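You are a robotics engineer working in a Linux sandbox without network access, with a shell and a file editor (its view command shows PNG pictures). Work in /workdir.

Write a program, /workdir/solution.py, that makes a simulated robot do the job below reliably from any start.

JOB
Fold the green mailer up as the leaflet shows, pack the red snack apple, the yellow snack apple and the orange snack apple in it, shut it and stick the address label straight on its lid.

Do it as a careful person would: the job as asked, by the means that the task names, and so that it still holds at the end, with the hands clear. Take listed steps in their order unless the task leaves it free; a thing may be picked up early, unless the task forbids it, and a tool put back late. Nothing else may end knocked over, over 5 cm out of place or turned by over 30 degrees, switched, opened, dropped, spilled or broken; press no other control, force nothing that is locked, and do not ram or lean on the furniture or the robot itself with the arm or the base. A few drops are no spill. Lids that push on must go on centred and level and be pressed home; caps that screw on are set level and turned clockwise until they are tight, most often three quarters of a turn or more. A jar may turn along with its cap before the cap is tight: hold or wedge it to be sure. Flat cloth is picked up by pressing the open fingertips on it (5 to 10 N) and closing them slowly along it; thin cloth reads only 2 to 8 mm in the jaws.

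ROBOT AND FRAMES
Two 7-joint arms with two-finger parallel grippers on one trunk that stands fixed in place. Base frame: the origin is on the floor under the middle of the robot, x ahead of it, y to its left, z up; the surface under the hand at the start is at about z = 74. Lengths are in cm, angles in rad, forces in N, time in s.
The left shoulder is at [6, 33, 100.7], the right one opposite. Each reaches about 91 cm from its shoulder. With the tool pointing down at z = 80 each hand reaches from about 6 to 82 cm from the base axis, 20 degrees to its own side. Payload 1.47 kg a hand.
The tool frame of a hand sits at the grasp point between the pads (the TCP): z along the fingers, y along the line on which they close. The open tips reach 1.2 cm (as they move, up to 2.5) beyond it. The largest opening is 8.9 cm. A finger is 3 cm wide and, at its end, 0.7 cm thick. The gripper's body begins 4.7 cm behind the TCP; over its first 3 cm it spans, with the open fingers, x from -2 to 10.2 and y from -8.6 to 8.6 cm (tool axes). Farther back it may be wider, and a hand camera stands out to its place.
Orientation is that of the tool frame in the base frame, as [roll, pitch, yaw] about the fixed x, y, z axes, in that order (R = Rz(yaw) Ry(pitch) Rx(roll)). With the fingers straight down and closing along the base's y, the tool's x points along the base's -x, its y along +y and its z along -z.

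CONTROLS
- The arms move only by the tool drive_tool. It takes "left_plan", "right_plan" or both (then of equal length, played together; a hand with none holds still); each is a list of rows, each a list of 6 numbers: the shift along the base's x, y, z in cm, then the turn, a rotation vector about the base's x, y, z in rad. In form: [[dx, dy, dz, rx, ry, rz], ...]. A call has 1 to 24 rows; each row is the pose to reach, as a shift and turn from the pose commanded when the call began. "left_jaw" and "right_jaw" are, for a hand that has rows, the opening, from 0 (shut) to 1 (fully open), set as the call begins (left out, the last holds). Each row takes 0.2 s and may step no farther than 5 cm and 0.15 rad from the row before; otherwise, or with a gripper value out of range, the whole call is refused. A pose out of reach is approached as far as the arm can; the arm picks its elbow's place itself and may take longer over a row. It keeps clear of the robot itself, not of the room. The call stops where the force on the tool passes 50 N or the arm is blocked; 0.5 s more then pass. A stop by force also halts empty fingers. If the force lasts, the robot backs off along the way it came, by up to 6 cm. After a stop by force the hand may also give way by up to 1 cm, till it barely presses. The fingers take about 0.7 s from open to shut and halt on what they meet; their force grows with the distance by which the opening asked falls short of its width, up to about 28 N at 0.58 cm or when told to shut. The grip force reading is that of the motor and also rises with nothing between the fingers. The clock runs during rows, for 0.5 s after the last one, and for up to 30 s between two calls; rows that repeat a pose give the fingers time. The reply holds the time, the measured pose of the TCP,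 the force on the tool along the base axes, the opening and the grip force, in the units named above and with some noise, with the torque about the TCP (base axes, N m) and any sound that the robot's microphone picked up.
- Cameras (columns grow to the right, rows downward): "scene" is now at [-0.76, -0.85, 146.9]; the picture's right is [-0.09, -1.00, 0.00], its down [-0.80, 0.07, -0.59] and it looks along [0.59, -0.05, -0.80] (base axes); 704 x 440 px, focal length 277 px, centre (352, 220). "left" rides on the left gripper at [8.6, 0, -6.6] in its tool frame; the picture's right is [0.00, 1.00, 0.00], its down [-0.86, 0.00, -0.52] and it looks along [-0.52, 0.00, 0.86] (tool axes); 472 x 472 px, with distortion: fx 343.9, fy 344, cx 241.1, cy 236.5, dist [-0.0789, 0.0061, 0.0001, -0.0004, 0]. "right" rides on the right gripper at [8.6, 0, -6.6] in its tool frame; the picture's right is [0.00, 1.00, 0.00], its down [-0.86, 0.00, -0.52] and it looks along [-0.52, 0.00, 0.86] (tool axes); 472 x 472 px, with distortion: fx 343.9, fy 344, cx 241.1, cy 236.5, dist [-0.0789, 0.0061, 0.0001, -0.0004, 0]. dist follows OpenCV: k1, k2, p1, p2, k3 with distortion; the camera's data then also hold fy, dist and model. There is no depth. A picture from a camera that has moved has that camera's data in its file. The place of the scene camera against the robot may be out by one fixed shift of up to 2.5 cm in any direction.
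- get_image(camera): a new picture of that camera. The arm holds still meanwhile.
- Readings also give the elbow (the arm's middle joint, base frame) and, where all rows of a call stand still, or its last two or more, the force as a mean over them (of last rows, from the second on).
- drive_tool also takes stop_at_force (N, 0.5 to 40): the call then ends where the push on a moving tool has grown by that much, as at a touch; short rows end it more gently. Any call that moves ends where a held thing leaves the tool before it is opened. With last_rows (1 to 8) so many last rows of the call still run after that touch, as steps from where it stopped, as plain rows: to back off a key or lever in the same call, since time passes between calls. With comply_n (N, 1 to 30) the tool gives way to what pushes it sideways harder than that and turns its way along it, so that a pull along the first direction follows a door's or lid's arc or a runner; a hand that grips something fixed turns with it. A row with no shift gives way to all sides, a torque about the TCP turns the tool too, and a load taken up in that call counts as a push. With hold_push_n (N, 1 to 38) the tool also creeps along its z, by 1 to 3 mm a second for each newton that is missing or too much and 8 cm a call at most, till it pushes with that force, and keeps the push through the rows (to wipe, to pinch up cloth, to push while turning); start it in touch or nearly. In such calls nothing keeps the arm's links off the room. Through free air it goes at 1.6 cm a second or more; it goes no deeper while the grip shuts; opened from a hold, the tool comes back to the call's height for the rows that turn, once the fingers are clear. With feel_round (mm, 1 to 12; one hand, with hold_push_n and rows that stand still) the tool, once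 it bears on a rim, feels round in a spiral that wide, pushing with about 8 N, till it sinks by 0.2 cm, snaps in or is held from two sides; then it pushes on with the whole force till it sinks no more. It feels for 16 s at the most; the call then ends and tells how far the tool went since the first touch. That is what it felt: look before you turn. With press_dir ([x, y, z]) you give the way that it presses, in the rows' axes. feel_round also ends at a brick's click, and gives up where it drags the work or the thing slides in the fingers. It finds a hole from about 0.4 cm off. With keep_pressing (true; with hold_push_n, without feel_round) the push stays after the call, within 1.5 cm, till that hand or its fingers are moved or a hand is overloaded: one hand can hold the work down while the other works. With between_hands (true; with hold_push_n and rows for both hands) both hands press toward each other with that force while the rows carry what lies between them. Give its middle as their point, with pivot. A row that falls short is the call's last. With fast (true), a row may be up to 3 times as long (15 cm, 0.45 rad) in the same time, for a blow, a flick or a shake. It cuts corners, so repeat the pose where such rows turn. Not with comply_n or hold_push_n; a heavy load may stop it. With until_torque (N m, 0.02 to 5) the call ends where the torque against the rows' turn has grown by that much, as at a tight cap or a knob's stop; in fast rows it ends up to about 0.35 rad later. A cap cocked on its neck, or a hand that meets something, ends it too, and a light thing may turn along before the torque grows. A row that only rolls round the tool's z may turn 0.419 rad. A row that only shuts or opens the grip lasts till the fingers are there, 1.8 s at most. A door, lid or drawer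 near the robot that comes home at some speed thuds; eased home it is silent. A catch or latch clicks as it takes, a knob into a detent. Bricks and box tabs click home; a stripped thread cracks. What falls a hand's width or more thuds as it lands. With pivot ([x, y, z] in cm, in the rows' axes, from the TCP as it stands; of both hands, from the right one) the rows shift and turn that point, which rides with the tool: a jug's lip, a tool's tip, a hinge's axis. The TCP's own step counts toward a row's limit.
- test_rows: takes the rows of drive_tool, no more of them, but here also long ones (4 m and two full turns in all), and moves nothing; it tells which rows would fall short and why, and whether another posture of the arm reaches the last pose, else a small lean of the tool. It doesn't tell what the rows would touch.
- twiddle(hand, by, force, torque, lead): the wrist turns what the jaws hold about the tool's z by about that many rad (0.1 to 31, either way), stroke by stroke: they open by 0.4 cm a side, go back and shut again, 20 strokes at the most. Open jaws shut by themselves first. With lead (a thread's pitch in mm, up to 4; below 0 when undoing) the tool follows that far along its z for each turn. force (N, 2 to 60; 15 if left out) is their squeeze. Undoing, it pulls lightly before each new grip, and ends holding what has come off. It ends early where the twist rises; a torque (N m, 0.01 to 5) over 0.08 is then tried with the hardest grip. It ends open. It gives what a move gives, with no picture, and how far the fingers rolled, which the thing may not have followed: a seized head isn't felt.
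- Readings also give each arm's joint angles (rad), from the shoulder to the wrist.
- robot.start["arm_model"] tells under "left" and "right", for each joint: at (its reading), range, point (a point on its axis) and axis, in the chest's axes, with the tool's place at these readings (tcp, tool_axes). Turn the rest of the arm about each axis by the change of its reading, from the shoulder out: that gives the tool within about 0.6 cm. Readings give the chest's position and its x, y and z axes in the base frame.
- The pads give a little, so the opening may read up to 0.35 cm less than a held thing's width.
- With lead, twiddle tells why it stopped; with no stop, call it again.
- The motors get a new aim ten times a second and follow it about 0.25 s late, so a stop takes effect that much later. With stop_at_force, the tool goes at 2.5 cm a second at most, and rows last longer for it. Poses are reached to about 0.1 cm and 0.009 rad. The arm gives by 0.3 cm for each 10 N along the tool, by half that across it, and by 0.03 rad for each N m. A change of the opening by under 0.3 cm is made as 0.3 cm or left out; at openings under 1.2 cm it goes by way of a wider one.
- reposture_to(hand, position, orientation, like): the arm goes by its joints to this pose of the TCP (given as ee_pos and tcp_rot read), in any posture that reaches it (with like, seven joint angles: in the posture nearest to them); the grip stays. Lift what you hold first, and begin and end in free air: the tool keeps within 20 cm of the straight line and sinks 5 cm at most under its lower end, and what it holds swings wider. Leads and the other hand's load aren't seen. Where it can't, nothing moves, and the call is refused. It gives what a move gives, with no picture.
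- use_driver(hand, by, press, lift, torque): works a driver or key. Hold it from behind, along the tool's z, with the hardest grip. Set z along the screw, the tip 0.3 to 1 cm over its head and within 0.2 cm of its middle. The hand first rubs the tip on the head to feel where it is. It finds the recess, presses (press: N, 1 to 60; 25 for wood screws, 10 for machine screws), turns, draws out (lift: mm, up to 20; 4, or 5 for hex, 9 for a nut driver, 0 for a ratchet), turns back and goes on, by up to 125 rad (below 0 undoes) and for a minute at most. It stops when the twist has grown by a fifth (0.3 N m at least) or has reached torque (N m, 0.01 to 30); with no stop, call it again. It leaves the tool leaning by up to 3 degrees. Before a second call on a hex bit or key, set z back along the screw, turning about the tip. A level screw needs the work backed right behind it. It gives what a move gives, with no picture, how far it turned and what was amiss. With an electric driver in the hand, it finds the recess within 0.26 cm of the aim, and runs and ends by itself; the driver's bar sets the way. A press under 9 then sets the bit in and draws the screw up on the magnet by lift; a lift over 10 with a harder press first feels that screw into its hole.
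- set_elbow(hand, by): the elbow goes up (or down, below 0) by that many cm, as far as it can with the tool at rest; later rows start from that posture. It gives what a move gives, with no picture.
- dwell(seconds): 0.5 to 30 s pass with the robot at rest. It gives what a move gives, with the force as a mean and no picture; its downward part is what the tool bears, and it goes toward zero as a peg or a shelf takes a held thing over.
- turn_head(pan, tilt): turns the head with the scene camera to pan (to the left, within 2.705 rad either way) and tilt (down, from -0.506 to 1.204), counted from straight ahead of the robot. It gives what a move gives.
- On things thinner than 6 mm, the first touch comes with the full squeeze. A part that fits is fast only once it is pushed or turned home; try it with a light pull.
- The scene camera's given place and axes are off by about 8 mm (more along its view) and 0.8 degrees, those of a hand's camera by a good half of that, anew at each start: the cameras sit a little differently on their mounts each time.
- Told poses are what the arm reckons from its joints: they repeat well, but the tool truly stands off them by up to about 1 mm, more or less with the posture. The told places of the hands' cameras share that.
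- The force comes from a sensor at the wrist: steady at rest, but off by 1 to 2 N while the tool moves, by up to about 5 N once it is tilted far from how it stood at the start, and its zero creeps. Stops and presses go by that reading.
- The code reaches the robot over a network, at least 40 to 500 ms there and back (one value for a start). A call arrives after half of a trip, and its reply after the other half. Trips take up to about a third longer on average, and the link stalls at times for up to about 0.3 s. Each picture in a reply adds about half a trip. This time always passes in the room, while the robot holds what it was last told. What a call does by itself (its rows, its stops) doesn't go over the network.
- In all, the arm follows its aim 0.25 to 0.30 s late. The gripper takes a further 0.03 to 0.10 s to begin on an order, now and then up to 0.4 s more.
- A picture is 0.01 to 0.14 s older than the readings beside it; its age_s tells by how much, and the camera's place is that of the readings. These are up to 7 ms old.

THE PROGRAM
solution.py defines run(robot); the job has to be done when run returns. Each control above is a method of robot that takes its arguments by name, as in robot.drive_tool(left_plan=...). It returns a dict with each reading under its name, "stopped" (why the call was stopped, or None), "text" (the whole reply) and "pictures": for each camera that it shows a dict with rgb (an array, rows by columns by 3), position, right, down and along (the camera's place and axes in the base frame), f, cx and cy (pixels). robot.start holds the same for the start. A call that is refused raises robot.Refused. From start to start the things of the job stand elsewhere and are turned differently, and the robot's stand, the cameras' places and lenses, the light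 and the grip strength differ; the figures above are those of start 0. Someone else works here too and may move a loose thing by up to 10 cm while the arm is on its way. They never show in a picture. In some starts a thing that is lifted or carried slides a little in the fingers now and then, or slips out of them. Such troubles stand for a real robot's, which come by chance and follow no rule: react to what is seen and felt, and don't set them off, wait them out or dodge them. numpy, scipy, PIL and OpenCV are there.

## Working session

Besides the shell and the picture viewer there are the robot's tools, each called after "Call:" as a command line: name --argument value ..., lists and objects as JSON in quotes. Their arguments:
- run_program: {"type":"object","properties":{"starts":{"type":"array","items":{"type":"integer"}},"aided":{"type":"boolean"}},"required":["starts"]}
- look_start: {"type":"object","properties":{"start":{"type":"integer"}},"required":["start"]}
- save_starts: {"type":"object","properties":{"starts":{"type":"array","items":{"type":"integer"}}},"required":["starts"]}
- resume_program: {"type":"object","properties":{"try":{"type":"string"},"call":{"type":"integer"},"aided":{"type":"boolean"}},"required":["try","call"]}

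Start 0 reads:
time: 0.0
left_ee_pos: [49.69, 2.61, 102.49]
left_tcp_rot: [3.142, 0.003, -3.14]
left_wrist_force: [0.0, 0.0, 0.0]
left_moment: [0.0, 0.0, 0.0]
left_finger_gap: 8.89
left_gripper_force: 0.0
left_joint angles: [0.248, 0.197, 0.403, 1.649, -0.082, 1.309, -2.477]
left_elbow: [15.6, 28.42, 128.5]
right_ee_pos: [48.12, -44.08, 98.8]
right_tcp_rot: [3.142, 0.0, -3.14]
right_wrist_force: [0.0, 0.0, 0.0]
right_moment: [0.0, 0.0, 0.0]
right_finger_gap: 8.89
right_gripper_force: 0.2
right_joint angles: [-1.04, -0.173, 0.738, 2.117, 0.126, 1.155, 2.78]
right_elbow: [8.4, -30.21, 130.2]
chest position: [-0.01, -0.01, 100.71]
chest axes: [[1.0, 0.0004, 0.0], [-0.0004, 1.0, 0.0], [0.0, 0.0, 1.0]]
head pan, tilt: [-0.089, 0.934]
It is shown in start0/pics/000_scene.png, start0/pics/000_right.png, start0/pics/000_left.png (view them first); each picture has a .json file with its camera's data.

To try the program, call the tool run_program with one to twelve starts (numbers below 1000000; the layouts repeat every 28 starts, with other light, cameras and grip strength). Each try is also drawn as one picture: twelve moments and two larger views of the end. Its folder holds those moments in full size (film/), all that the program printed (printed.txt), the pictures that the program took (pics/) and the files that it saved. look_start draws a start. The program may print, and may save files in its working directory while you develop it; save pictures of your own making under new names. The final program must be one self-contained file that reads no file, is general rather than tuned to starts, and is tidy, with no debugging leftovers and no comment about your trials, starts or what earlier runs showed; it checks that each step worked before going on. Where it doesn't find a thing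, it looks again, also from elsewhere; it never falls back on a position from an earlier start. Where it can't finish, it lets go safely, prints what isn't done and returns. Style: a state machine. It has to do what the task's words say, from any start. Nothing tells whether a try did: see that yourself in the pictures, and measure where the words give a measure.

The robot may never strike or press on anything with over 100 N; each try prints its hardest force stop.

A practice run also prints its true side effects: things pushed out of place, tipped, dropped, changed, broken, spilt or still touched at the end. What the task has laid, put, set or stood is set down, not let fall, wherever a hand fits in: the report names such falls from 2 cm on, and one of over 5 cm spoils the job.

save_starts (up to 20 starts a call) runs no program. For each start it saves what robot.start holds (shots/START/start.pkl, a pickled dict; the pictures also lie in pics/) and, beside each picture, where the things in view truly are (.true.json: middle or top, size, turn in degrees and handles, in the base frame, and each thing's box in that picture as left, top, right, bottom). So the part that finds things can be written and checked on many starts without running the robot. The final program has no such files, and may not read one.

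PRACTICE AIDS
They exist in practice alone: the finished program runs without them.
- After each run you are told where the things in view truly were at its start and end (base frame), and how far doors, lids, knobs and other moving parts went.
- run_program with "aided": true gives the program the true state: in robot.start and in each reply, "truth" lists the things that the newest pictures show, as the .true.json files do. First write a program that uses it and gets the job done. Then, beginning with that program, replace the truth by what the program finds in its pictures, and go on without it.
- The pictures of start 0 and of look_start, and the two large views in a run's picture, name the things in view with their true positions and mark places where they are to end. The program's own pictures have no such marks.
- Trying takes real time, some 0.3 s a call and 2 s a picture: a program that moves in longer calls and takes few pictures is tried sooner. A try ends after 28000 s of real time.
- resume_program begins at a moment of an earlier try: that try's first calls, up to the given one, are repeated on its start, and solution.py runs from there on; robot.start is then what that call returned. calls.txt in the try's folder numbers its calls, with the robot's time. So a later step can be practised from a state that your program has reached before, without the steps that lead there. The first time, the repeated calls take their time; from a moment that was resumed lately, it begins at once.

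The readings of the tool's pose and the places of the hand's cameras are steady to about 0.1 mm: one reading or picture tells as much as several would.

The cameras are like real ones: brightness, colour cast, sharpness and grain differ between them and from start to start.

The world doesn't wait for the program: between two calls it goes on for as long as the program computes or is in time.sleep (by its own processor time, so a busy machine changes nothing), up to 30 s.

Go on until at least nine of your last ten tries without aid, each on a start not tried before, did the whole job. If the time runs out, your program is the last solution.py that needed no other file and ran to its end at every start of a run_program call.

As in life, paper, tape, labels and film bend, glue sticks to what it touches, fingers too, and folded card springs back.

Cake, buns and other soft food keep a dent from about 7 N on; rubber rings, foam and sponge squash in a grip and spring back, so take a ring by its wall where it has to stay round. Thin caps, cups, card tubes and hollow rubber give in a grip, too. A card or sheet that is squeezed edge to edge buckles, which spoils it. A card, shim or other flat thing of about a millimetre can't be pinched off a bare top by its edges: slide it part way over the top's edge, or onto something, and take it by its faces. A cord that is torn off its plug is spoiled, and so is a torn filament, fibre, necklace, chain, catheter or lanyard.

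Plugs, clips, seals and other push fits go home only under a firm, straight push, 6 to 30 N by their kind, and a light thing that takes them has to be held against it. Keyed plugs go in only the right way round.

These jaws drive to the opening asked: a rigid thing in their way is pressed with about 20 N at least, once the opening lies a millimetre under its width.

```bash
cd /workdir; ls -laR . | head -50; cat start0/pics/*.json; nproc; free -g; python3 -c "import numpy, scipy, cv2, PIL; print(numpy.__version__, scipy.__version__, cv2.__version__, PIL.__version__)"; python3 --version
```

```text
.:
total 16
drwxr-xr-x  4 agent agent 4096 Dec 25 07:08 .
drwxr-xr-x 22 root  root  4096 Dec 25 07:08 ..
drwxr-xr-x  2 agent agent 4096 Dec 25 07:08 pics
drwxr-xr-x  3 agent agent 4096 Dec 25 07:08 start0

./pics:
total 8
drwxr-xr-x 2 agent agent 4096 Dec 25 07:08 .
drwxr-xr-x 4 agent agent 4096 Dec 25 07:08 ..

./start0:
total 12
drwxr-xr-x 3 agent agent 4096 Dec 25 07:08 .
drwxr-xr-x 4 agent agent 4096 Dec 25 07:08 ..
drwxr-xr-x 2 agent agent 4096 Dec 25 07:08 pics

./start0/pics:
total 988
drwxr-xr-x 2 agent agent   4096 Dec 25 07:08 .
drwxr-xr-x 3 agent agent   4096 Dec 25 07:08 ..
-rw-r--r-- 1 agent agent    266 Jan  1  1970 000_left.json
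-rw-r--r-- 1 agent agent 277738 Jan  1  1970 000_left.png
-rw-r--r-- 1 agent agent    275 Jan  1  1970 000_right.json
-rw-r--r-- 1 agent agent 289224 Jan  1  1970 000_right.png
-rw-r--r-- 1 agent agent    194 Jan  1  1970 000_scene.json
-rw-r--r-- 1 agent agent 419358 Jan  1  1970 000_scene.png
{"position": [41.0, 2.62, 109.24], "right": [-0.0007, 1.0, 0.0003], "down": [0.8542, 0.0005, 0.52], "along": [0.52, 0.0006, -0.8542], "f": 343.9, "cx": 241.1, "cy": 236.5, "fy": 344.0, "dist": [-0.0789, 0.0061, 0.0001, -0.0004, 0], "model": "radial", "age_s": 0.112}{"position": [39.46, -44.06, 105.34], "right": [-0.0014, 1.0, -0.0009], "down": [0.8557, 0.0016, 0.5173], "along": [0.5173, -0.0001, -0.8557], "f": 343.9, "cx": 241.1, "cy": 236.5, "fy": 344.0, "dist": [-0.0789, 0.0061, 0.0001, -0.0004, 0], "model": "radial", "age_s": 0.118}{"position": [-0.76, -0.85, 146.9], "right": [-0.0889, -0.996, 0.0], "down": [-0.8005, 0.0715, -0.595], "along": [0.5927, -0.0529, -0.8037], "f": 277.1, "cx": 352.0, "cy": 220.0, "age_s": 0.122}2
               total        used        free      shared  buff/cache   available
Mem:               3           0           3           0           0           3
Swap:              0           0           0
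2.3.5 1.16.1 4.12.0 12.3.0
Python 3.13.15
```

View /workdir/start0/pics/000_scene.png

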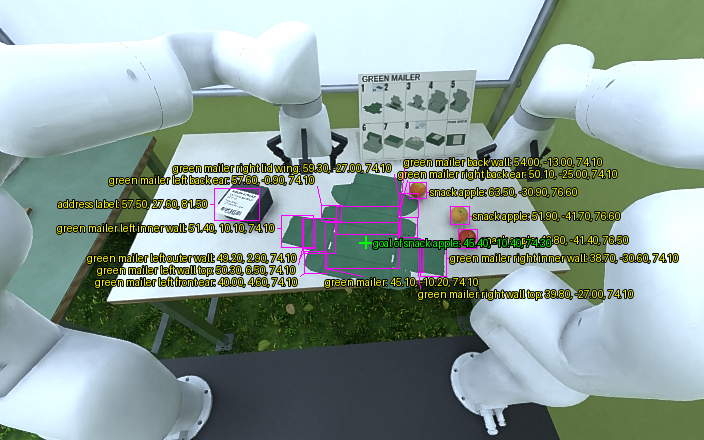

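View /workdir/start0/pics/000_right.png

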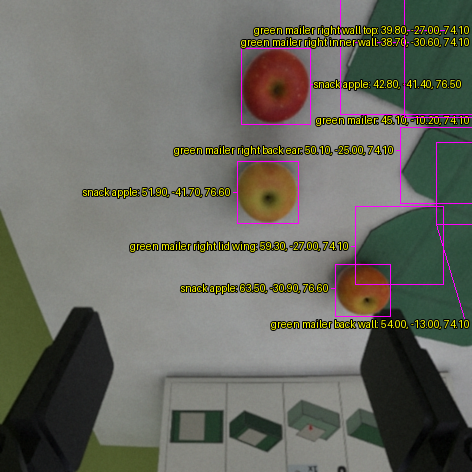

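View /workdir/start0/pics/000_left.png

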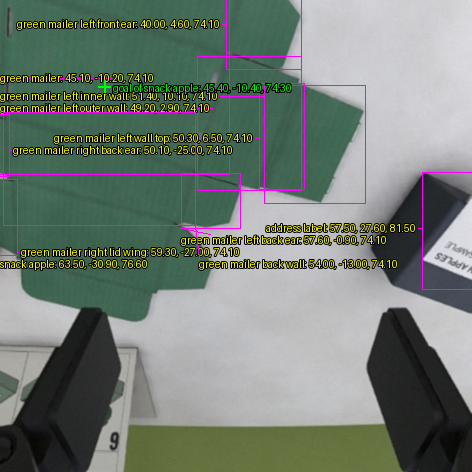

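Call:
save_starts --starts '[0,1,2,3,4,5,6,7,8,9,10,11,12,13,14,15,16,17,18,19]'

```text
shots/0: start.pkl, pics/000_scene.true.json, pics/000_right.true.json, pics/000_left.true.json
shots/1: start.pkl, pics/000_scene.true.json, pics/000_right.true.json, pics/000_left.true.json
shots/2: start.pkl, pics/000_scene.true.json, pics/000_right.true.json, pics/000_left.true.json
shots/3: start.pkl, pics/000_scene.true.json, pics/000_right.true.json, pics/000_left.true.json
shots/4: start.pkl, pics/000_scene.true.json, pics/000_right.true.json, pics/000_left.true.json
shots/5: start.pkl, pics/000_scene.true.json, pics/000_right.true.json, pics/000_left.true.json
shots/6: start.pkl, pics/000_scene.true.json, pics/000_right.true.json, pics/000_left.true.json
shots/7: start.pkl, pics/000_scene.true.json, pics/000_right.true.json, pics/000_left.true.json
shots/8: start.pkl, pics/000_scene.true.json, pics/000_right.true.json, pics/000_left.true.json
shots/9: start.pkl, pics/000_scene.true.json, pics/000_right.true.json, pics/000_left.true.json
shots/10: start.pkl, pics/000_scene.true.json, pics/000_right.true.json, pics/000_left.true.json
shots/11: start.pkl, pics/000_scene.true.json, pics/000_right.true.json, pics/000_left.true.json
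shots/12: start.pkl, pics/000_scene.true.json, pics/000_right.true.json, pics/000_left.true.json
shots/13: start.pkl, pics/000_scene.true.json, pics/000_right.true.json, pics/000_left.true.json
shots/14: start.pkl, pics/000_scene.true.json, pics/000_right.true.json, pics/000_left.true.json
shots/15: start.pkl, pics/000_scene.true.json, pics/000_right.true.json, pics/000_left.true.json
shots/16: start.pkl, pics/000_scene.true.json, pics/000_right.true.json, pics/000_left.true.json
shots/17: start.pkl, pics/000_scene.true.json, pics/000_right.true.json, pics/000_left.true.json
shots/18: start.pkl, pics/000_scene.true.json, pics/000_right.true.json, pics/000_left.true.json
shots/19: start.pkl, pics/000_scene.true.json, pics/000_right.true.json, pics/000_left.true.json
```

```bash
cd /workdir; ls shots/0 shots/0/pics; python3 -c "
import json
d=json.load(open('shots/0/pics/000_scene.true.json'))
print(type(d))
for t in (d if isinstance(d,list) else d.items()): print(t)
"; python3 -c "
import pickle
d=pickle.load(open('shots/0/start.pkl','rb'))
for k,v in d.items():
    if k=='pictures':
        for c,p in v.items(): print(c,{a:(b if a!='rgb' else b.shape) for a,b in p.items()})
    else: print(k,':',v)
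"
```

```text
shots/0:
pics
start.pkl

shots/0/pics:
000_left.json
000_left.png
000_left.true.json
000_right.json
000_right.png
000_right.true.json
000_scene.json
000_scene.png
000_scene.true.json
<class 'dict'>
('time_s', 0.0)
('things', [{'name': 'green mailer', 'centre': [45.1, -10.2, 74.1], 'size': [20.6, 11.8, 0.3], 'yaw': -107.0, 'tilt': 0, 'foot_top_z': [74.0, 74.3], 'box': [325, 222, 399, 268]}, {'name': 'snack apple', 'centre': [42.8, -41.4, 76.5], 'size': [5.2, 5.2, 5.0], 'yaw': -7.0, 'tilt': 0, 'foot_top_z': [74.0, 79.0], 'box': [458, 229, 477, 248]}, {'name': 'green mailer inside', 'top': [45.4, -10.4, 74.3], 'size': [16.2, 9.1], 'yaw': -107.0}, {'name': 'snack apple', 'centre': [51.9, -41.7, 76.6], 'size': [5.3, 5.5, 5.2], 'yaw': 180.0, 'tilt': 0, 'foot_top_z': [74.0, 79.2], 'box': [450, 206, 469, 224]}, {'name': 'snack apple', 'centre': [63.5, -30.9, 76.6], 'size': [5.3, 5.6, 5.3], 'yaw': 178.0, 'tilt': 0, 'foot_top_z': [74.0, 79.3], 'box': [409, 182, 426, 198]}, {'name': 'address label', 'centre': [57.5, 27.6, 81.5], 'size': [10.0, 10.0, 0.0], 'yaw': -112.0, 'tilt': 0, 'foot_top_z': [81.4, 81.6], 'box': [214, 188, 259, 220]}, {'name': 'green mailer left outer wall', 'centre': [49.2, 2.9, 74.1], 'moves': 'turns', 'axis': [0.95, -0.3, 0.0], 'pivot': [48.1, -0.4, 74.1], 'now': -0.0, 'shut_open': [90.0, 0.0], 'box': [303, 218, 335, 253]}, {'name': 'green mailer left wall top', 'centre': [50.3, 6.5, 74.1], 'moves': 'turns', 'axis': [0.95, -0.3, 0.0], 'pivot': [50.2, 6.2, 74.1], 'now': 0.0, 'shut_open': [90.0, 0.0], 'box': [302, 218, 315, 248]}, {'name': 'green mailer left inner wall', 'centre': [51.4, 10.1, 74.1], 'handles': [[52.2, 12.6, 74.1]], 'moves': 'turns', 'axis': [0.95, -0.3, 0.0], 'pivot': [50.4, 6.9, 74.1], 'now': 0.0, 'shut_open': [90.0, 0.0], 'box':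 [281, 215, 313, 247]}, {'name': 'green mailer left back ear', 'centre': [57.6, -0.9, 74.1], 'handles': [[57.9, 1.2, 74.1]], 'moves': 'turns', 'axis': [0.95, -0.3, 0.0], 'pivot': [57.0, -3.5, 74.1], 'now': 0.0, 'shut_open': [90.0, 0.0], 'box': [321, 205, 341, 221]}, {'name': 'green mailer right inner wall', 'centre': [38.7, -30.6, 74.1], 'handles': [[37.9, -33.1, 74.1]], 'moves': 'turns', 'axis': [-0.95, 0.3, 0.0], 'pivot': [39.7, -27.3, 74.1], 'now': 0.0, 'shut_open': [90.0, 0.0], 'box': [420, 240, 446, 276]}, {'name': 'green mailer left front ear', 'centre': [40.0, 4.6, 74.1], 'handles': [[41.0, 6.4, 74.1]], 'moves': 'turns', 'axis': [0.95, -0.3, 0.0], 'pivot': [39.0, 2.1, 74.1], 'now': -0.0, 'shut_open': [90.0, 0.0], 'box': [304, 251, 326, 273]}, {'name': 'green mailer right wall top', 'centre': [39.8, -27.0, 74.1], 'moves': 'turns', 'axis': [-0.95, 0.3, 0.0], 'pivot': [39.9, -26.7, 74.1], 'now': 0.0, 'shut_open': [90.0, 0.0], 'box': [418, 239, 423, 272]}, {'name': 'green mailer right back ear', 'centre': [50.1, -25.0, 74.1], 'handles': [[49.1, -26.9, 74.1]], 'moves': 'turns', 'axis': [-0.95, 0.3, 0.0], 'pivot': [51.1, -22.6, 74.1], 'now': 0.0, 'shut_open': [90.0, 0.0], 'box': [398, 217, 417, 237]}, {'name': 'green mailer right lid wing', 'centre': [59.3, -27.0, 74.1], 'handles': [[59.6, -29.9, 74.1]], 'moves': 'turns', 'axis': [-0.95, 0.3, 0.0], 'pivot': [59.9, -24.5, 74.1], 'now': 0.0, 'shut_open': [90.0, 0.0], 'box': [398, 193, 418, 217]}, {'name': 'green mailer back wall', 'centre': [54.0, -13.0, 74.1], 'moves': 'turns', 'axis': [-0.3, -0.95, 0.0], 'pivot': [50.7, -12.0, 74.1], 'now': -0.0, 'shut_open': [90.0, 0.0], 'box': [336, 206, 400, 234]}])
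stopped : None
text : time: 0.0
left_ee_pos: [49.69, 2.61, 102.49]
left_tcp_rot: [3.142, 0.003, -3.14]
left_wrist_force: [0.0, 0.0, 0.0]
left_moment: [0.0, 0.0, 0.0]
left_finger_gap: 8.89
left_gripper_force: 0.0
left_joint angles: [0.248, 0.197, 0.403, 1.649, -0.082, 1.309, -2.477]
left_elbow: [15.6, 28.42, 128.5]
right_ee_pos: [48.12, -44.08, 98.8]
right_tcp_rot: [3.142, 0.0, -3.14]
right_wrist_force: [0.0, 0.0, 0.0]
right_moment: [0.0, 0.0, 0.0]
right_finger_gap: 8.89
right_gripper_force: 0.2
right_joint angles: [-1.04, -0.173, 0.738, 2.117, 0.126, 1.155, 2.78]
right_elbow: [8.4, -30.21, 130.2]
chest position: [-0.01, -0.01, 100.71]
chest axes: [[1.0, 0.0004, 0.0], [-0.0004, 1.0, 0.0], [0.0, 0.0, 1.0]]
head pan, tilt: [-0.089, 0.934]
time : 0.0
left_ee_pos : [49.69, 2.61, 102.49]
left_tcp_rot : [3.142, 0.003, -3.14]
left_wrist_force : [0.0, 0.0, 0.0]
left_moment : [0.0, 0.0, 0.0]
left_finger_gap : 8.89
left_gripper_force : 0.0
left_joint angles : [0.248, 0.197, 0.403, 1.649, -0.082, 1.309, -2.477]
left_elbow : [15.6, 28.42, 128.5]
right_ee_pos : [48.12, -44.08, 98.8]
right_tcp_rot : [3.142, 0.0, -3.14]
right_wrist_force : [0.0, 0.0, 0.0]
right_moment : [0.0, 0.0, 0.0]
right_finger_gap : 8.89
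right_gripper_force : 0.2
right_joint angles : [-1.04, -0.173, 0.738, 2.117, 0.126, 1.155, 2.78]
right_elbow : [8.4, -30.21, 130.2]
chest position : [-0.01, -0.01, 100.71]
chest axes : [[1.0, 0.0004, 0.0], [-0.0004, 1.0, 0.0], [0.0, 0.0, 1.0]]
head pan, tilt : [-0.089, 0.934]
scene {'position': array([ -0.76,  -0.85, 146.9 ]), 'right': array([-0.0889, -0.996 ,  0.    ]), 'down': array([-0.8005,  0.0715, -0.595 ]), 'along': array([ 0.5927, -0.0529, -0.8037]), 'f': 277.1, 'cx': 352.0, 'cy': 220.0, 'age_s': 0.122, 'rgb': (440, 704, 3)}
right {'position': array([ 39.46, -44.06, 105.34]), 'right': array([-1.4e-03,  1.0e+00, -9.0e-04]), 'down': array([0.8557, 0.0016, 0.5173]), 'along': array([ 5.173e-01, -1.000e-04, -8.557e-01]), 'f': 343.9, 'cx': 241.1, 'cy': 236.5, 'fy': 344.0, 'dist': array([-0.0789,  0.0061,  0.0001, -0.0004,  0.    ]), 'model': 'radial', 'age_s': 0.118, 'rgb': (472, 472, 3)}
left {'position': array([ 41.  ,   2.62, 109.24]), 'right': array([-7.e-04,  1.e+00,  3.e-04]), 'down': array([8.542e-01, 5.000e-04, 5.200e-01]), 'along': array([ 5.200e-01,  6.000e-04, -8.542e-01]), 'f': 343.9, 'cx': 241.1, 'cy': 236.5, 'fy': 344.0, 'dist': array([-0.0789,  0.0061,  0.0001, -0.0004,  0.    ]), 'model': 'radial', 'age_s': 0.112, 'rgb': (472, 472, 3)}
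arm_model : {'left': {'at': [0.24819, 0.19687, 0.403, 1.64986, -0.08168, 1.30917, -2.47575], 'range': [[-3.05433, 3.05433], [-2.02458, 2.05949], [-3.05433, 3.05433], [-0.05236, 3.15905], [-3.05433, 3.05433], [-1.65806, 3.10669], [-3.05433, 3.05433]], 'point': [[6.0, 33.0, 0.0], [6.0, 33.0, 0.0], [11.55, 31.59, 28.73], [15.64, 28.43, 27.79], [43.64, 7.28, 26.46], [43.64, 7.28, 26.46], [49.64, 2.59, 16.78]], 'axis': [[0.0, 0.0, -1.0], [0.2457, 0.9694, 0.0], [-0.1896, 0.048, -0.9807], [0.5988, 0.7972, -0.0767], [-0.7608, 0.5961, 0.2567], [0.6172, 0.7868, 0.0022], [-0.0029, -0.0006, 1.0]], 'slides': [False, False, False, False, False, False, False], 'tcp': [49.69, 2.6, 1.8], 'tool_axes': [[-1.0, -0.0006, -0.0029], [-0.0006, 1.0, 0.0006], [0.0029, 0.0006, -1.0]]}, 'right': {'at': [-1.04039, -0.17261, 0.73793, 2.11708, 0.12636, 1.15593, 2.77961], 'range': [[-3.05433, 3.05433], [-2.02458, 2.05949], [-3.05433, 3.05433], [-0.05236, 3.15905], [-3.05433, 3.05433], [-1.65806, 3.10669], [-3.05433, 3.05433]], 'point': [[6.0, -33.0, 0.0], [6.0, -33.0, 0.0], [3.45, -28.66, 28.86], [8.44, -30.17, 29.53], [41.0, -41.43, 22.76], [41.0, -41.43, 22.76], [48.11, -44.11, 13.06]], 'axis': [[0.0, 0.0, 1.0], [0.8626, 0.5059, 0.0], [-0.0869, 0.1482, 0.9851], [0.3029, 0.946, -0.1156], [0.8561, -0.3233, -0.4032], [0.3532, 0.9356, -0.0003], [-0.0002, -0.0002, -1.0]], 'slides': [False, False, False, False, False, False, False], 'tcp': [48.11, -44.12, -1.92], 'tool_axes': [[-1.0, -0.001, 0.0002], [-0.001, 1.0, -0.0002], [-0.0002, -0.0002, -1.0]]}}
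```

Call:
save_starts --starts '[20,21,22,23,24,25,26,27]'

```text
shots/20: start.pkl, pics/000_scene.true.json, pics/000_right.true.json, pics/000_left.true.json
shots/21: start.pkl, pics/000_scene.true.json, pics/000_right.true.json, pics/000_left.true.json
shots/22: start.pkl, pics/000_scene.true.json, pics/000_right.true.json, pics/000_left.true.json
shots/23: start.pkl, pics/000_scene.true.json, pics/000_right.true.json, pics/000_left.true.json
shots/24: start.pkl, pics/000_scene.true.json, pics/000_right.true.json, pics/000_left.true.json
shots/25: start.pkl, pics/000_scene.true.json, pics/000_right.true.json, pics/000_left.true.json
shots/26: start.pkl, pics/000_scene.true.json, pics/000_right.true.json, pics/000_left.true.json
shots/27: start.pkl, pics/000_scene.true.json, pics/000_right.true.json, pics/000_left.true.json
```

```bash
cd /workdir; mkdir -p dev; cat > dev/summ.py <<'E'
import json,pickle,numpy as np
for s in range(28):
    T={}
    ap=[]
    for c in ('scene','left','right'):
        d=json.load(open(f'shots/{s}/pics/000_{c}.true.json'))
        for t in d['things']:
            if t['name']=='snack apple':
                if t['centre'] not in [a['centre'] for a in ap]: ap.append(t)
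            else: T[t['name']]=t
    st=pickle.load(open(f'shots/{s}/start.pkl','rb'))
    m=T.get('green mailer'); l=T.get('address label')
    print(s,'M',m and (m['centre'],m['size'],m['yaw']),'L',l and (l['centre'],l['size'],l['yaw'],l['tilt']))
    print('    A',[(a['centre'],a['size'][:3]) for a in ap], [k for k in T if 'mailer' not in k and 'label' not in k])
    print('    hands',st['left_ee_pos'],st['right_ee_pos'],st['head pan, tilt'],st['chest position'])
E
python3 dev/summ.py
python3 -c "
from PIL import Image
import pickle
W=Image.new('RGB',(704*3,440*4))
for i in range(12):
    st=pickle.load(open(f'shots/{i}/start.pkl','rb'))
    W.paste(Image.fromarray(st['pictures']['scene']['rgb']),(704*(i%3),440*(i//3)))
W.save('dev/m.png')
st=pickle.load(open(f'shots/0/start.pkl','rb'))
Image.fromarray(st['pictures']['scene']['rgb']).crop((200,60,520,320)).resize((1280,1040),Image.BICUBIC).save('dev/a.png')
"
```

```text
0 M ([45.1, -10.2, 74.1], [20.6, 11.8, 0.3], -107.0) L ([57.5, 27.6, 81.5], [10.0, 10.0, 0.0], -112.0, 0)
    A [([42.8, -41.4, 76.5], [5.2, 5.2, 5.0]), ([51.9, -41.7, 76.6], [5.3, 5.5, 5.2]), ([63.5, -30.9, 76.6], [5.3, 5.6, 5.3])] []
    hands [49.69, 2.61, 102.49] [48.12, -44.08, 98.8] [-0.089, 0.934] [-0.01, -0.01, 100.71]
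1 M ([55.0, -10.7, 74.1], [20.6, 11.8, 0.3], -100.0) L ([62.0, 31.3, 81.5], [10.0, 10.0, 0.0], -116.0, 0)
    A [([42.9, -32.6, 76.5], [5.2, 5.2, 5.0]), ([57.2, -40.8, 76.6], [5.3, 5.5, 5.2]), ([78.2, -30.3, 76.6], [5.3, 5.6, 5.3])] []
    hands [39.13, 3.26, 106.9] [49.57, -35.94, 97.8] [-0.023, 0.888] [-0.01, -0.01, 100.7]
2 M ([46.7, 5.4, 74.1], [20.6, 11.8, 0.3], -102.0) L ([55.3, 37.2, 81.5], [10.0, 10.0, 0.0], -70.0, 0)
    A [([56.3, -20.4, 76.5], [5.2, 5.2, 5.0]), ([39.7, -33.9, 76.6], [5.3, 5.5, 5.2]), ([66.0, -25.4, 76.6], [5.3, 5.6, 5.3])] []
    hands [43.9, 14.57, 102.81] [42.34, -18.72, 104.59] [-0.073, 0.923] [0.01, -0.02, 100.7]
3 M ([59.0, -9.3, 74.1], [20.6, 11.8, 0.3], 42.0) L ([47.7, 31.8, 81.5], [10.0, 10.0, 0.0], -108.0, 0)
    A [([55.5, -49.3, 76.5], [5.2, 5.2, 5.0]), ([48.0, -28.7, 76.6], [5.3, 5.5, 5.2]), ([55.7, -41.2, 76.6], [5.3, 5.6, 5.3])] []
    hands [38.34, 7.98, 107.24] [43.94, -40.93, 108.08] [0.021, 0.92] [0.0, 0.0, 100.69]
4 M ([56.2, -4.4, 74.1], [20.6, 11.8, 0.3], -103.0) L ([54.7, 29.1, 81.5], [10.0, 10.0, 0.0], -95.0, 0)
    A [([45.7, -35.6, 76.5], [5.2, 5.2, 5.0]), ([65.3, -33.3, 76.6], [5.3, 5.5, 5.2]), ([77.6, -27.2, 76.6], [5.3, 5.6, 5.3])] []
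    hands [38.58, 6.55, 108.37] [41.9, -33.65, 102.36] [-0.072, 0.85] [0.02, 0.01, 100.7]
5 M ([48.0, 0.6, 74.1], [20.6, 11.8, 0.3], -100.0) L ([64.3, 38.0, 81.5], [10.0, 10.0, 0.0], -124.0, 0)
    A [([61.3, -31.2, 76.5], [5.2, 5.2, 5.0]), ([60.8, -19.5, 76.6], [5.3, 5.5, 5.2]), ([39.1, -28.8, 76.6], [5.3, 5.6, 5.3])] []
    hands [36.58, 13.93, 108.45] [45.2, -22.67, 101.25] [0.024, 0.918] [0.01, 0.01, 100.69]
6 M ([50.9, -4.6, 74.1], [20.6, 11.8, 0.3], -65.0) L ([59.4, 23.1, 81.5], [10.0, 10.0, 0.0], -61.0, 0)
    A [([34.2, -29.7, 76.5], [5.2, 5.2, 5.0]), ([59.2, -39.6, 76.6], [5.3, 5.5, 5.2]), ([64.8, -28.1, 76.6], [5.3, 5.6, 5.3])] []
    hands [38.96, 3.9, 106.13] [42.67, -26.43, 105.19] [-0.045, 0.963] [-0.01, 0.0, 100.7]
7 M ([48.4, 3.6, 74.1], [20.6, 11.8, 0.3], -105.0) L ([60.8, 35.2, 81.5], [10.0, 10.0, 0.0], -94.0, 0)
    A [([48.2, -34.5, 76.5], [5.2, 5.2, 5.0]), ([62.7, -37.9, 76.6], [5.3, 5.5, 5.2]), ([61.9, -20.2, 76.6], [5.3, 5.6, 5.3])] []
    hands [45.51, 8.5, 102.08] [39.47, -24.05, 106.08] [0.08, 0.906] [0.0, -0.01, 100.7]
8 M ([50.8, 8.8, 74.1], [20.6, 11.8, 0.3], -95.0) L ([67.6, 39.3, 81.5], [10.0, 10.0, 0.0], -124.0, 0)
    A [([42.3, -13.4, 76.6], [5.2, 5.2, 5.0]), ([50.6, -23.7, 76.6], [5.3, 5.5, 5.2]), ([69.3, -23.0, 76.6], [5.3, 5.6, 5.3])] []
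    hands [42.75, 17.66, 103.79] [43.26, -16.56, 104.53] [0.087, 0.897] [-0.0, -0.01, 100.71]
9 M ([54.5, 8.8, 74.1], [20.6, 11.8, 0.3], -102.0) L ([60.2, 43.2, 81.5], [10.0, 10.0, 0.0], -122.0, 0)
    A [([47.5, -33.2, 76.5], [5.2, 5.2, 5.0]), ([63.2, -27.5, 76.6], [5.3, 5.5, 5.2]), ([69.9, -16.4, 76.6], [5.3, 5.6, 5.3])] []
    hands [41.78, 19.91, 105.17] [41.14, -21.21, 105.22] [0.169, 0.925] [0.0, 0.0, 100.71]
10 M ([69.5, -5.5, 74.1], [20.6, 11.8, 0.3], 62.0) L ([48.1, 32.6, 81.5], [10.0, 10.0, 0.0], -81.0, 0)
    A [([49.8, -27.0, 76.5], [5.2, 5.2, 5.0]), ([44.2, -12.8, 76.6], [5.3, 5.5, 5.2]), ([61.6, -42.1, 76.6], [5.3, 5.6, 5.3])] []
    hands [44.25, 13.53, 105.54] [47.93, -26.67, 97.81] [-0.045, 0.888] [-0.01, -0.0, 100.7]
11 M ([53.1, -0.6, 74.1], [20.6, 11.8, 0.3], -66.0) L ([57.2, 27.8, 81.5], [10.0, 10.0, 0.0], -81.0, 0)
    A [([65.2, -32.6, 76.5], [5.2, 5.2, 5.0]), ([52.1, -40.2, 76.6], [5.3, 5.5, 5.2]), ([76.0, -28.3, 76.6], [5.3, 5.6, 5.3])] []
    hands [44.74, 11.8, 103.71] [44.82, -34.9, 102.46] [0.058, 0.703] [0.01, 0.01, 100.7]
12 M ([56.6, -8.4, 74.1], [20.6, 11.8, 0.3], -105.0) L ([65.0, 24.4, 81.5], [10.0, 10.0, 0.0], -65.0, 0)
    A [([46.3, -42.3, 76.5], [5.2, 5.2, 5.0]), ([63.0, -45.3, 76.6], [5.3, 5.5, 5.2]), ([37.6, -35.2, 76.6], [5.3, 5.6, 5.3])] []
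    hands [45.6, 7.89, 102.94] [49.65, -38.78, 107.65] [-0.047, 0.946] [-0.0, 0.02, 100.7]
13 M ([51.3, -2.9, 74.1], [20.6, 11.8, 0.3], -68.0) L ([56.7, 40.0, 81.5], [10.0, 10.0, 0.0], -63.0, 0)
    A [([42.5, -24.5, 76.5], [5.2, 5.2, 5.0]), ([71.4, -30.2, 76.6], [5.3, 5.5, 5.2]), ([72.8, -17.0, 76.6], [5.3, 5.6, 5.3])] []
    hands [44.78, 11.64, 98.67] [58.74, -30.01, 98.34] [0.131, 0.925] [0.0, -0.01, 100.7]
14 M ([50.5, -9.0, 74.1], [20.6, 11.8, 0.3], -92.0) L ([48.4, 23.8, 81.5], [10.0, 10.0, 0.0], -77.0, 0)
    A [([48.9, -54.8, 76.5], [5.2, 5.2, 5.0]), ([50.7, -44.4, 76.6], [5.3, 5.5, 5.2]), ([61.1, -47.5, 76.6], [5.3, 5.6, 5.3])] []
    hands [49.82, 0.38, 107.89] [44.06, -40.76, 106.69] [-0.216, 0.899] [-0.0, 0.01, 100.7]
15 M ([57.3, 5.6, 74.1], [20.6, 11.8, 0.3], -107.0) L ([59.8, 41.7, 81.5], [10.0, 10.0, 0.0], -102.0, 0)
    A [([54.0, -25.6, 76.5], [5.2, 5.2, 5.0]), ([74.8, -24.6, 76.6], [5.3, 5.5, 5.2]), ([82.1, -15.6, 76.6], [5.3, 5.6, 5.3])] []
    hands [46.1, 18.87, 98.69] [56.18, -19.52, 97.67] [0.124, 0.841] [0.01, -0.0, 100.71]
16 M ([53.4, -0.9, 74.1], [20.6, 11.8, 0.3], -107.0) L ([45.8, 29.1, 81.5], [10.0, 10.0, 0.0], -68.0, 0)
    A [([44.3, -44.3, 76.5], [5.2, 5.2, 5.0]), ([58.2, -43.0, 76.6], [5.3, 5.5, 5.2]), ([60.1, -35.2, 76.6], [5.3, 5.6, 5.3])] []
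    hands [38.93, 4.45, 107.54] [38.24, -26.08, 108.55] [-0.019, 0.953] [0.02, -0.02, 100.7]
17 M ([49.3, -7.3, 74.1], [20.6, 11.8, 0.3], -81.0) L ([50.2, 28.4, 81.5], [10.0, 10.0, 0.0], -124.0, 0)
    A [([37.4, -34.1, 76.5], [5.2, 5.2, 5.0]), ([58.0, -45.2, 76.6], [5.3, 5.5, 5.2]), ([67.7, -35.4, 76.6], [5.3, 5.6, 5.3])] []
    hands [52.5, 1.22, 101.97] [45.48, -45.12, 100.13] [-0.087, 0.899] [0.01, 0.01, 100.7]
18 M ([70.0, -12.4, 74.1], [20.6, 11.8, 0.3], 82.0) L ([41.8, 11.5, 81.5], [10.0, 10.0, 0.0], -102.0, 0)
    A [([37.6, -45.4, 76.5], [5.2, 5.2, 5.0]), ([54.7, -51.9, 76.6], [5.3, 5.5, 5.2]), ([52.5, -40.3, 76.6], [5.3, 5.6, 5.3])] []
    hands [46.25, -0.71, 98.58] [43.35, -36.17, 107.59] [-0.377, 0.953] [0.02, 0.02, 100.7]
19 M ([57.8, -2.2, 74.1], [20.6, 11.8, 0.3], -83.0) L ([56.0, 33.3, 81.5], [10.0, 10.0, 0.0], -73.0, 0)
    A [([47.4, -37.1, 76.5], [5.2, 5.2, 5.0]), ([60.3, -39.8, 76.6], [5.3, 5.5, 5.2]), ([67.5, -23.2, 76.6], [5.3, 5.6, 5.3])] []
    hands [38.34, 7.91, 108.22] [36.59, -28.34, 107.66] [-0.089, 0.855] [-0.01, -0.0, 100.7]
20 M ([46.2, 8.8, 74.1], [20.6, 11.8, 0.3], -101.0) L ([37.2, 41.2, 81.5], [10.0, 10.0, 0.0], -70.0, 0)
    A [([36.9, -24.1, 76.5], [5.2, 5.2, 5.0]), ([50.2, -34.6, 76.6], [5.3, 5.5, 5.2]), ([60.2, -22.2, 76.6], [5.3, 5.6, 5.3])] []
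    hands [42.26, 18.94, 101.59] [41.69, -20.16, 103.15] [0.145, 0.997] [0.01, 0.02, 100.7]
21 M ([44.4, -6.9, 74.1], [20.6, 11.8, 0.3], -81.0) L ([47.7, 37.4, 81.5], [10.0, 10.0, 0.0], -111.0, 0)
    A [([38.9, -33.6, 76.5], [5.2, 5.2, 5.0]), ([56.2, -36.6, 76.6], [5.3, 5.5, 5.2]), ([46.6, -32.9, 76.7], [5.3, 5.6, 5.3])] []
    hands [38.58, 6.72, 106.01] [44.34, -40.93, 108.56] [0.056, 0.974] [-0.01, 0.03, 100.71]
22 M ([40.6, 1.0, 74.1], [20.6, 11.8, 0.3], -107.0) L ([39.4, 36.9, 81.5], [10.0, 10.0, 0.0], -106.0, 0)
    A [([41.6, -29.5, 76.5], [5.2, 5.2, 5.0]), ([44.9, -41.6, 76.6], [5.3, 5.5, 5.2]), ([64.0, -26.2, 76.6], [5.3, 5.6, 5.3])] []
    hands [44.26, 13.76, 99.1] [45.48, -31.73, 101.26] [0.009, 0.953] [-0.01, 0.02, 100.7]
23 M ([51.6, 2.5, 74.1], [20.6, 11.8, 0.3], -115.0) L ([61.7, 35.0, 81.5], [10.0, 10.0, 0.0], -88.0, 0)
    A [([39.2, -26.7, 76.5], [5.2, 5.2, 5.0]), ([66.5, -38.1, 76.6], [5.3, 5.5, 5.2]), ([49.9, -41.9, 76.6], [5.3, 5.6, 5.3])] []
    hands [38.15, 8.72, 106.06] [37.09, -27.71, 108.52] [-0.07, 0.911] [0.02, 0.01, 100.68]
24 M ([45.7, -2.2, 74.1], [20.6, 11.8, 0.3], -62.0) L ([44.1, 30.5, 81.5], [10.0, 10.0, 0.0], -75.0, 0)
    A [([33.9, -42.3, 76.5], [5.2, 5.2, 5.0]), ([45.1, -45.6, 76.6], [5.3, 5.5, 5.2]), ([59.6, -33.3, 76.6], [5.3, 5.6, 5.3])] []
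    hands [46.28, 0.34, 99.83] [41.17, -39.61, 103.42] [-0.117, 0.944] [-0.01, -0.02, 100.71]
25 M ([48.9, -3.2, 74.1], [20.6, 11.8, 0.3], -55.0) L ([47.9, 37.5, 81.5], [10.0, 10.0, 0.0], -107.0, 0)
    A [([45.4, -44.1, 76.5], [5.2, 5.2, 5.0]), ([61.4, -28.0, 76.6], [5.3, 5.5, 5.2]), ([70.4, -27.5, 76.6], [5.3, 5.6, 5.3])] []
    hands [53.99, 15.43, 97.59] [47.27, -38.62, 106.63] [0.03, 0.915] [0.02, -0.01, 100.7]
26 M ([47.5, -12.9, 74.1], [20.6, 11.8, 0.3], -80.0) L ([66.7, 29.9, 81.5], [10.0, 10.0, 0.0], -107.0, 0)
    A [([43.6, -35.5, 76.5], [5.2, 5.2, 5.0]), ([54.1, -42.8, 76.6], [5.3, 5.5, 5.2]), ([71.3, -25.4, 76.7], [5.3, 5.6, 5.3])] []
    hands [38.28, 8.1, 106.23] [41.71, -31.19, 106.71] [-0.154, 0.892] [-0.01, -0.0, 100.71]
27 M ([55.3, -3.5, 74.1], [20.6, 11.8, 0.3], -82.0) L ([61.0, 36.3, 81.5], [10.0, 10.0, 0.0], -95.0, 0)
    A [([44.8, -29.6, 76.5], [5.2, 5.2, 5.0]), ([55.2, -37.3, 76.6], [5.3, 5.5, 5.2]), ([67.3, -28.5, 76.6], [5.3, 5.6, 5.3])] []
    hands [38.23, 8.46, 107.6] [38.91, -25.05, 108.55] [0.023, 0.911] [-0.0, -0.02, 100.67]
```

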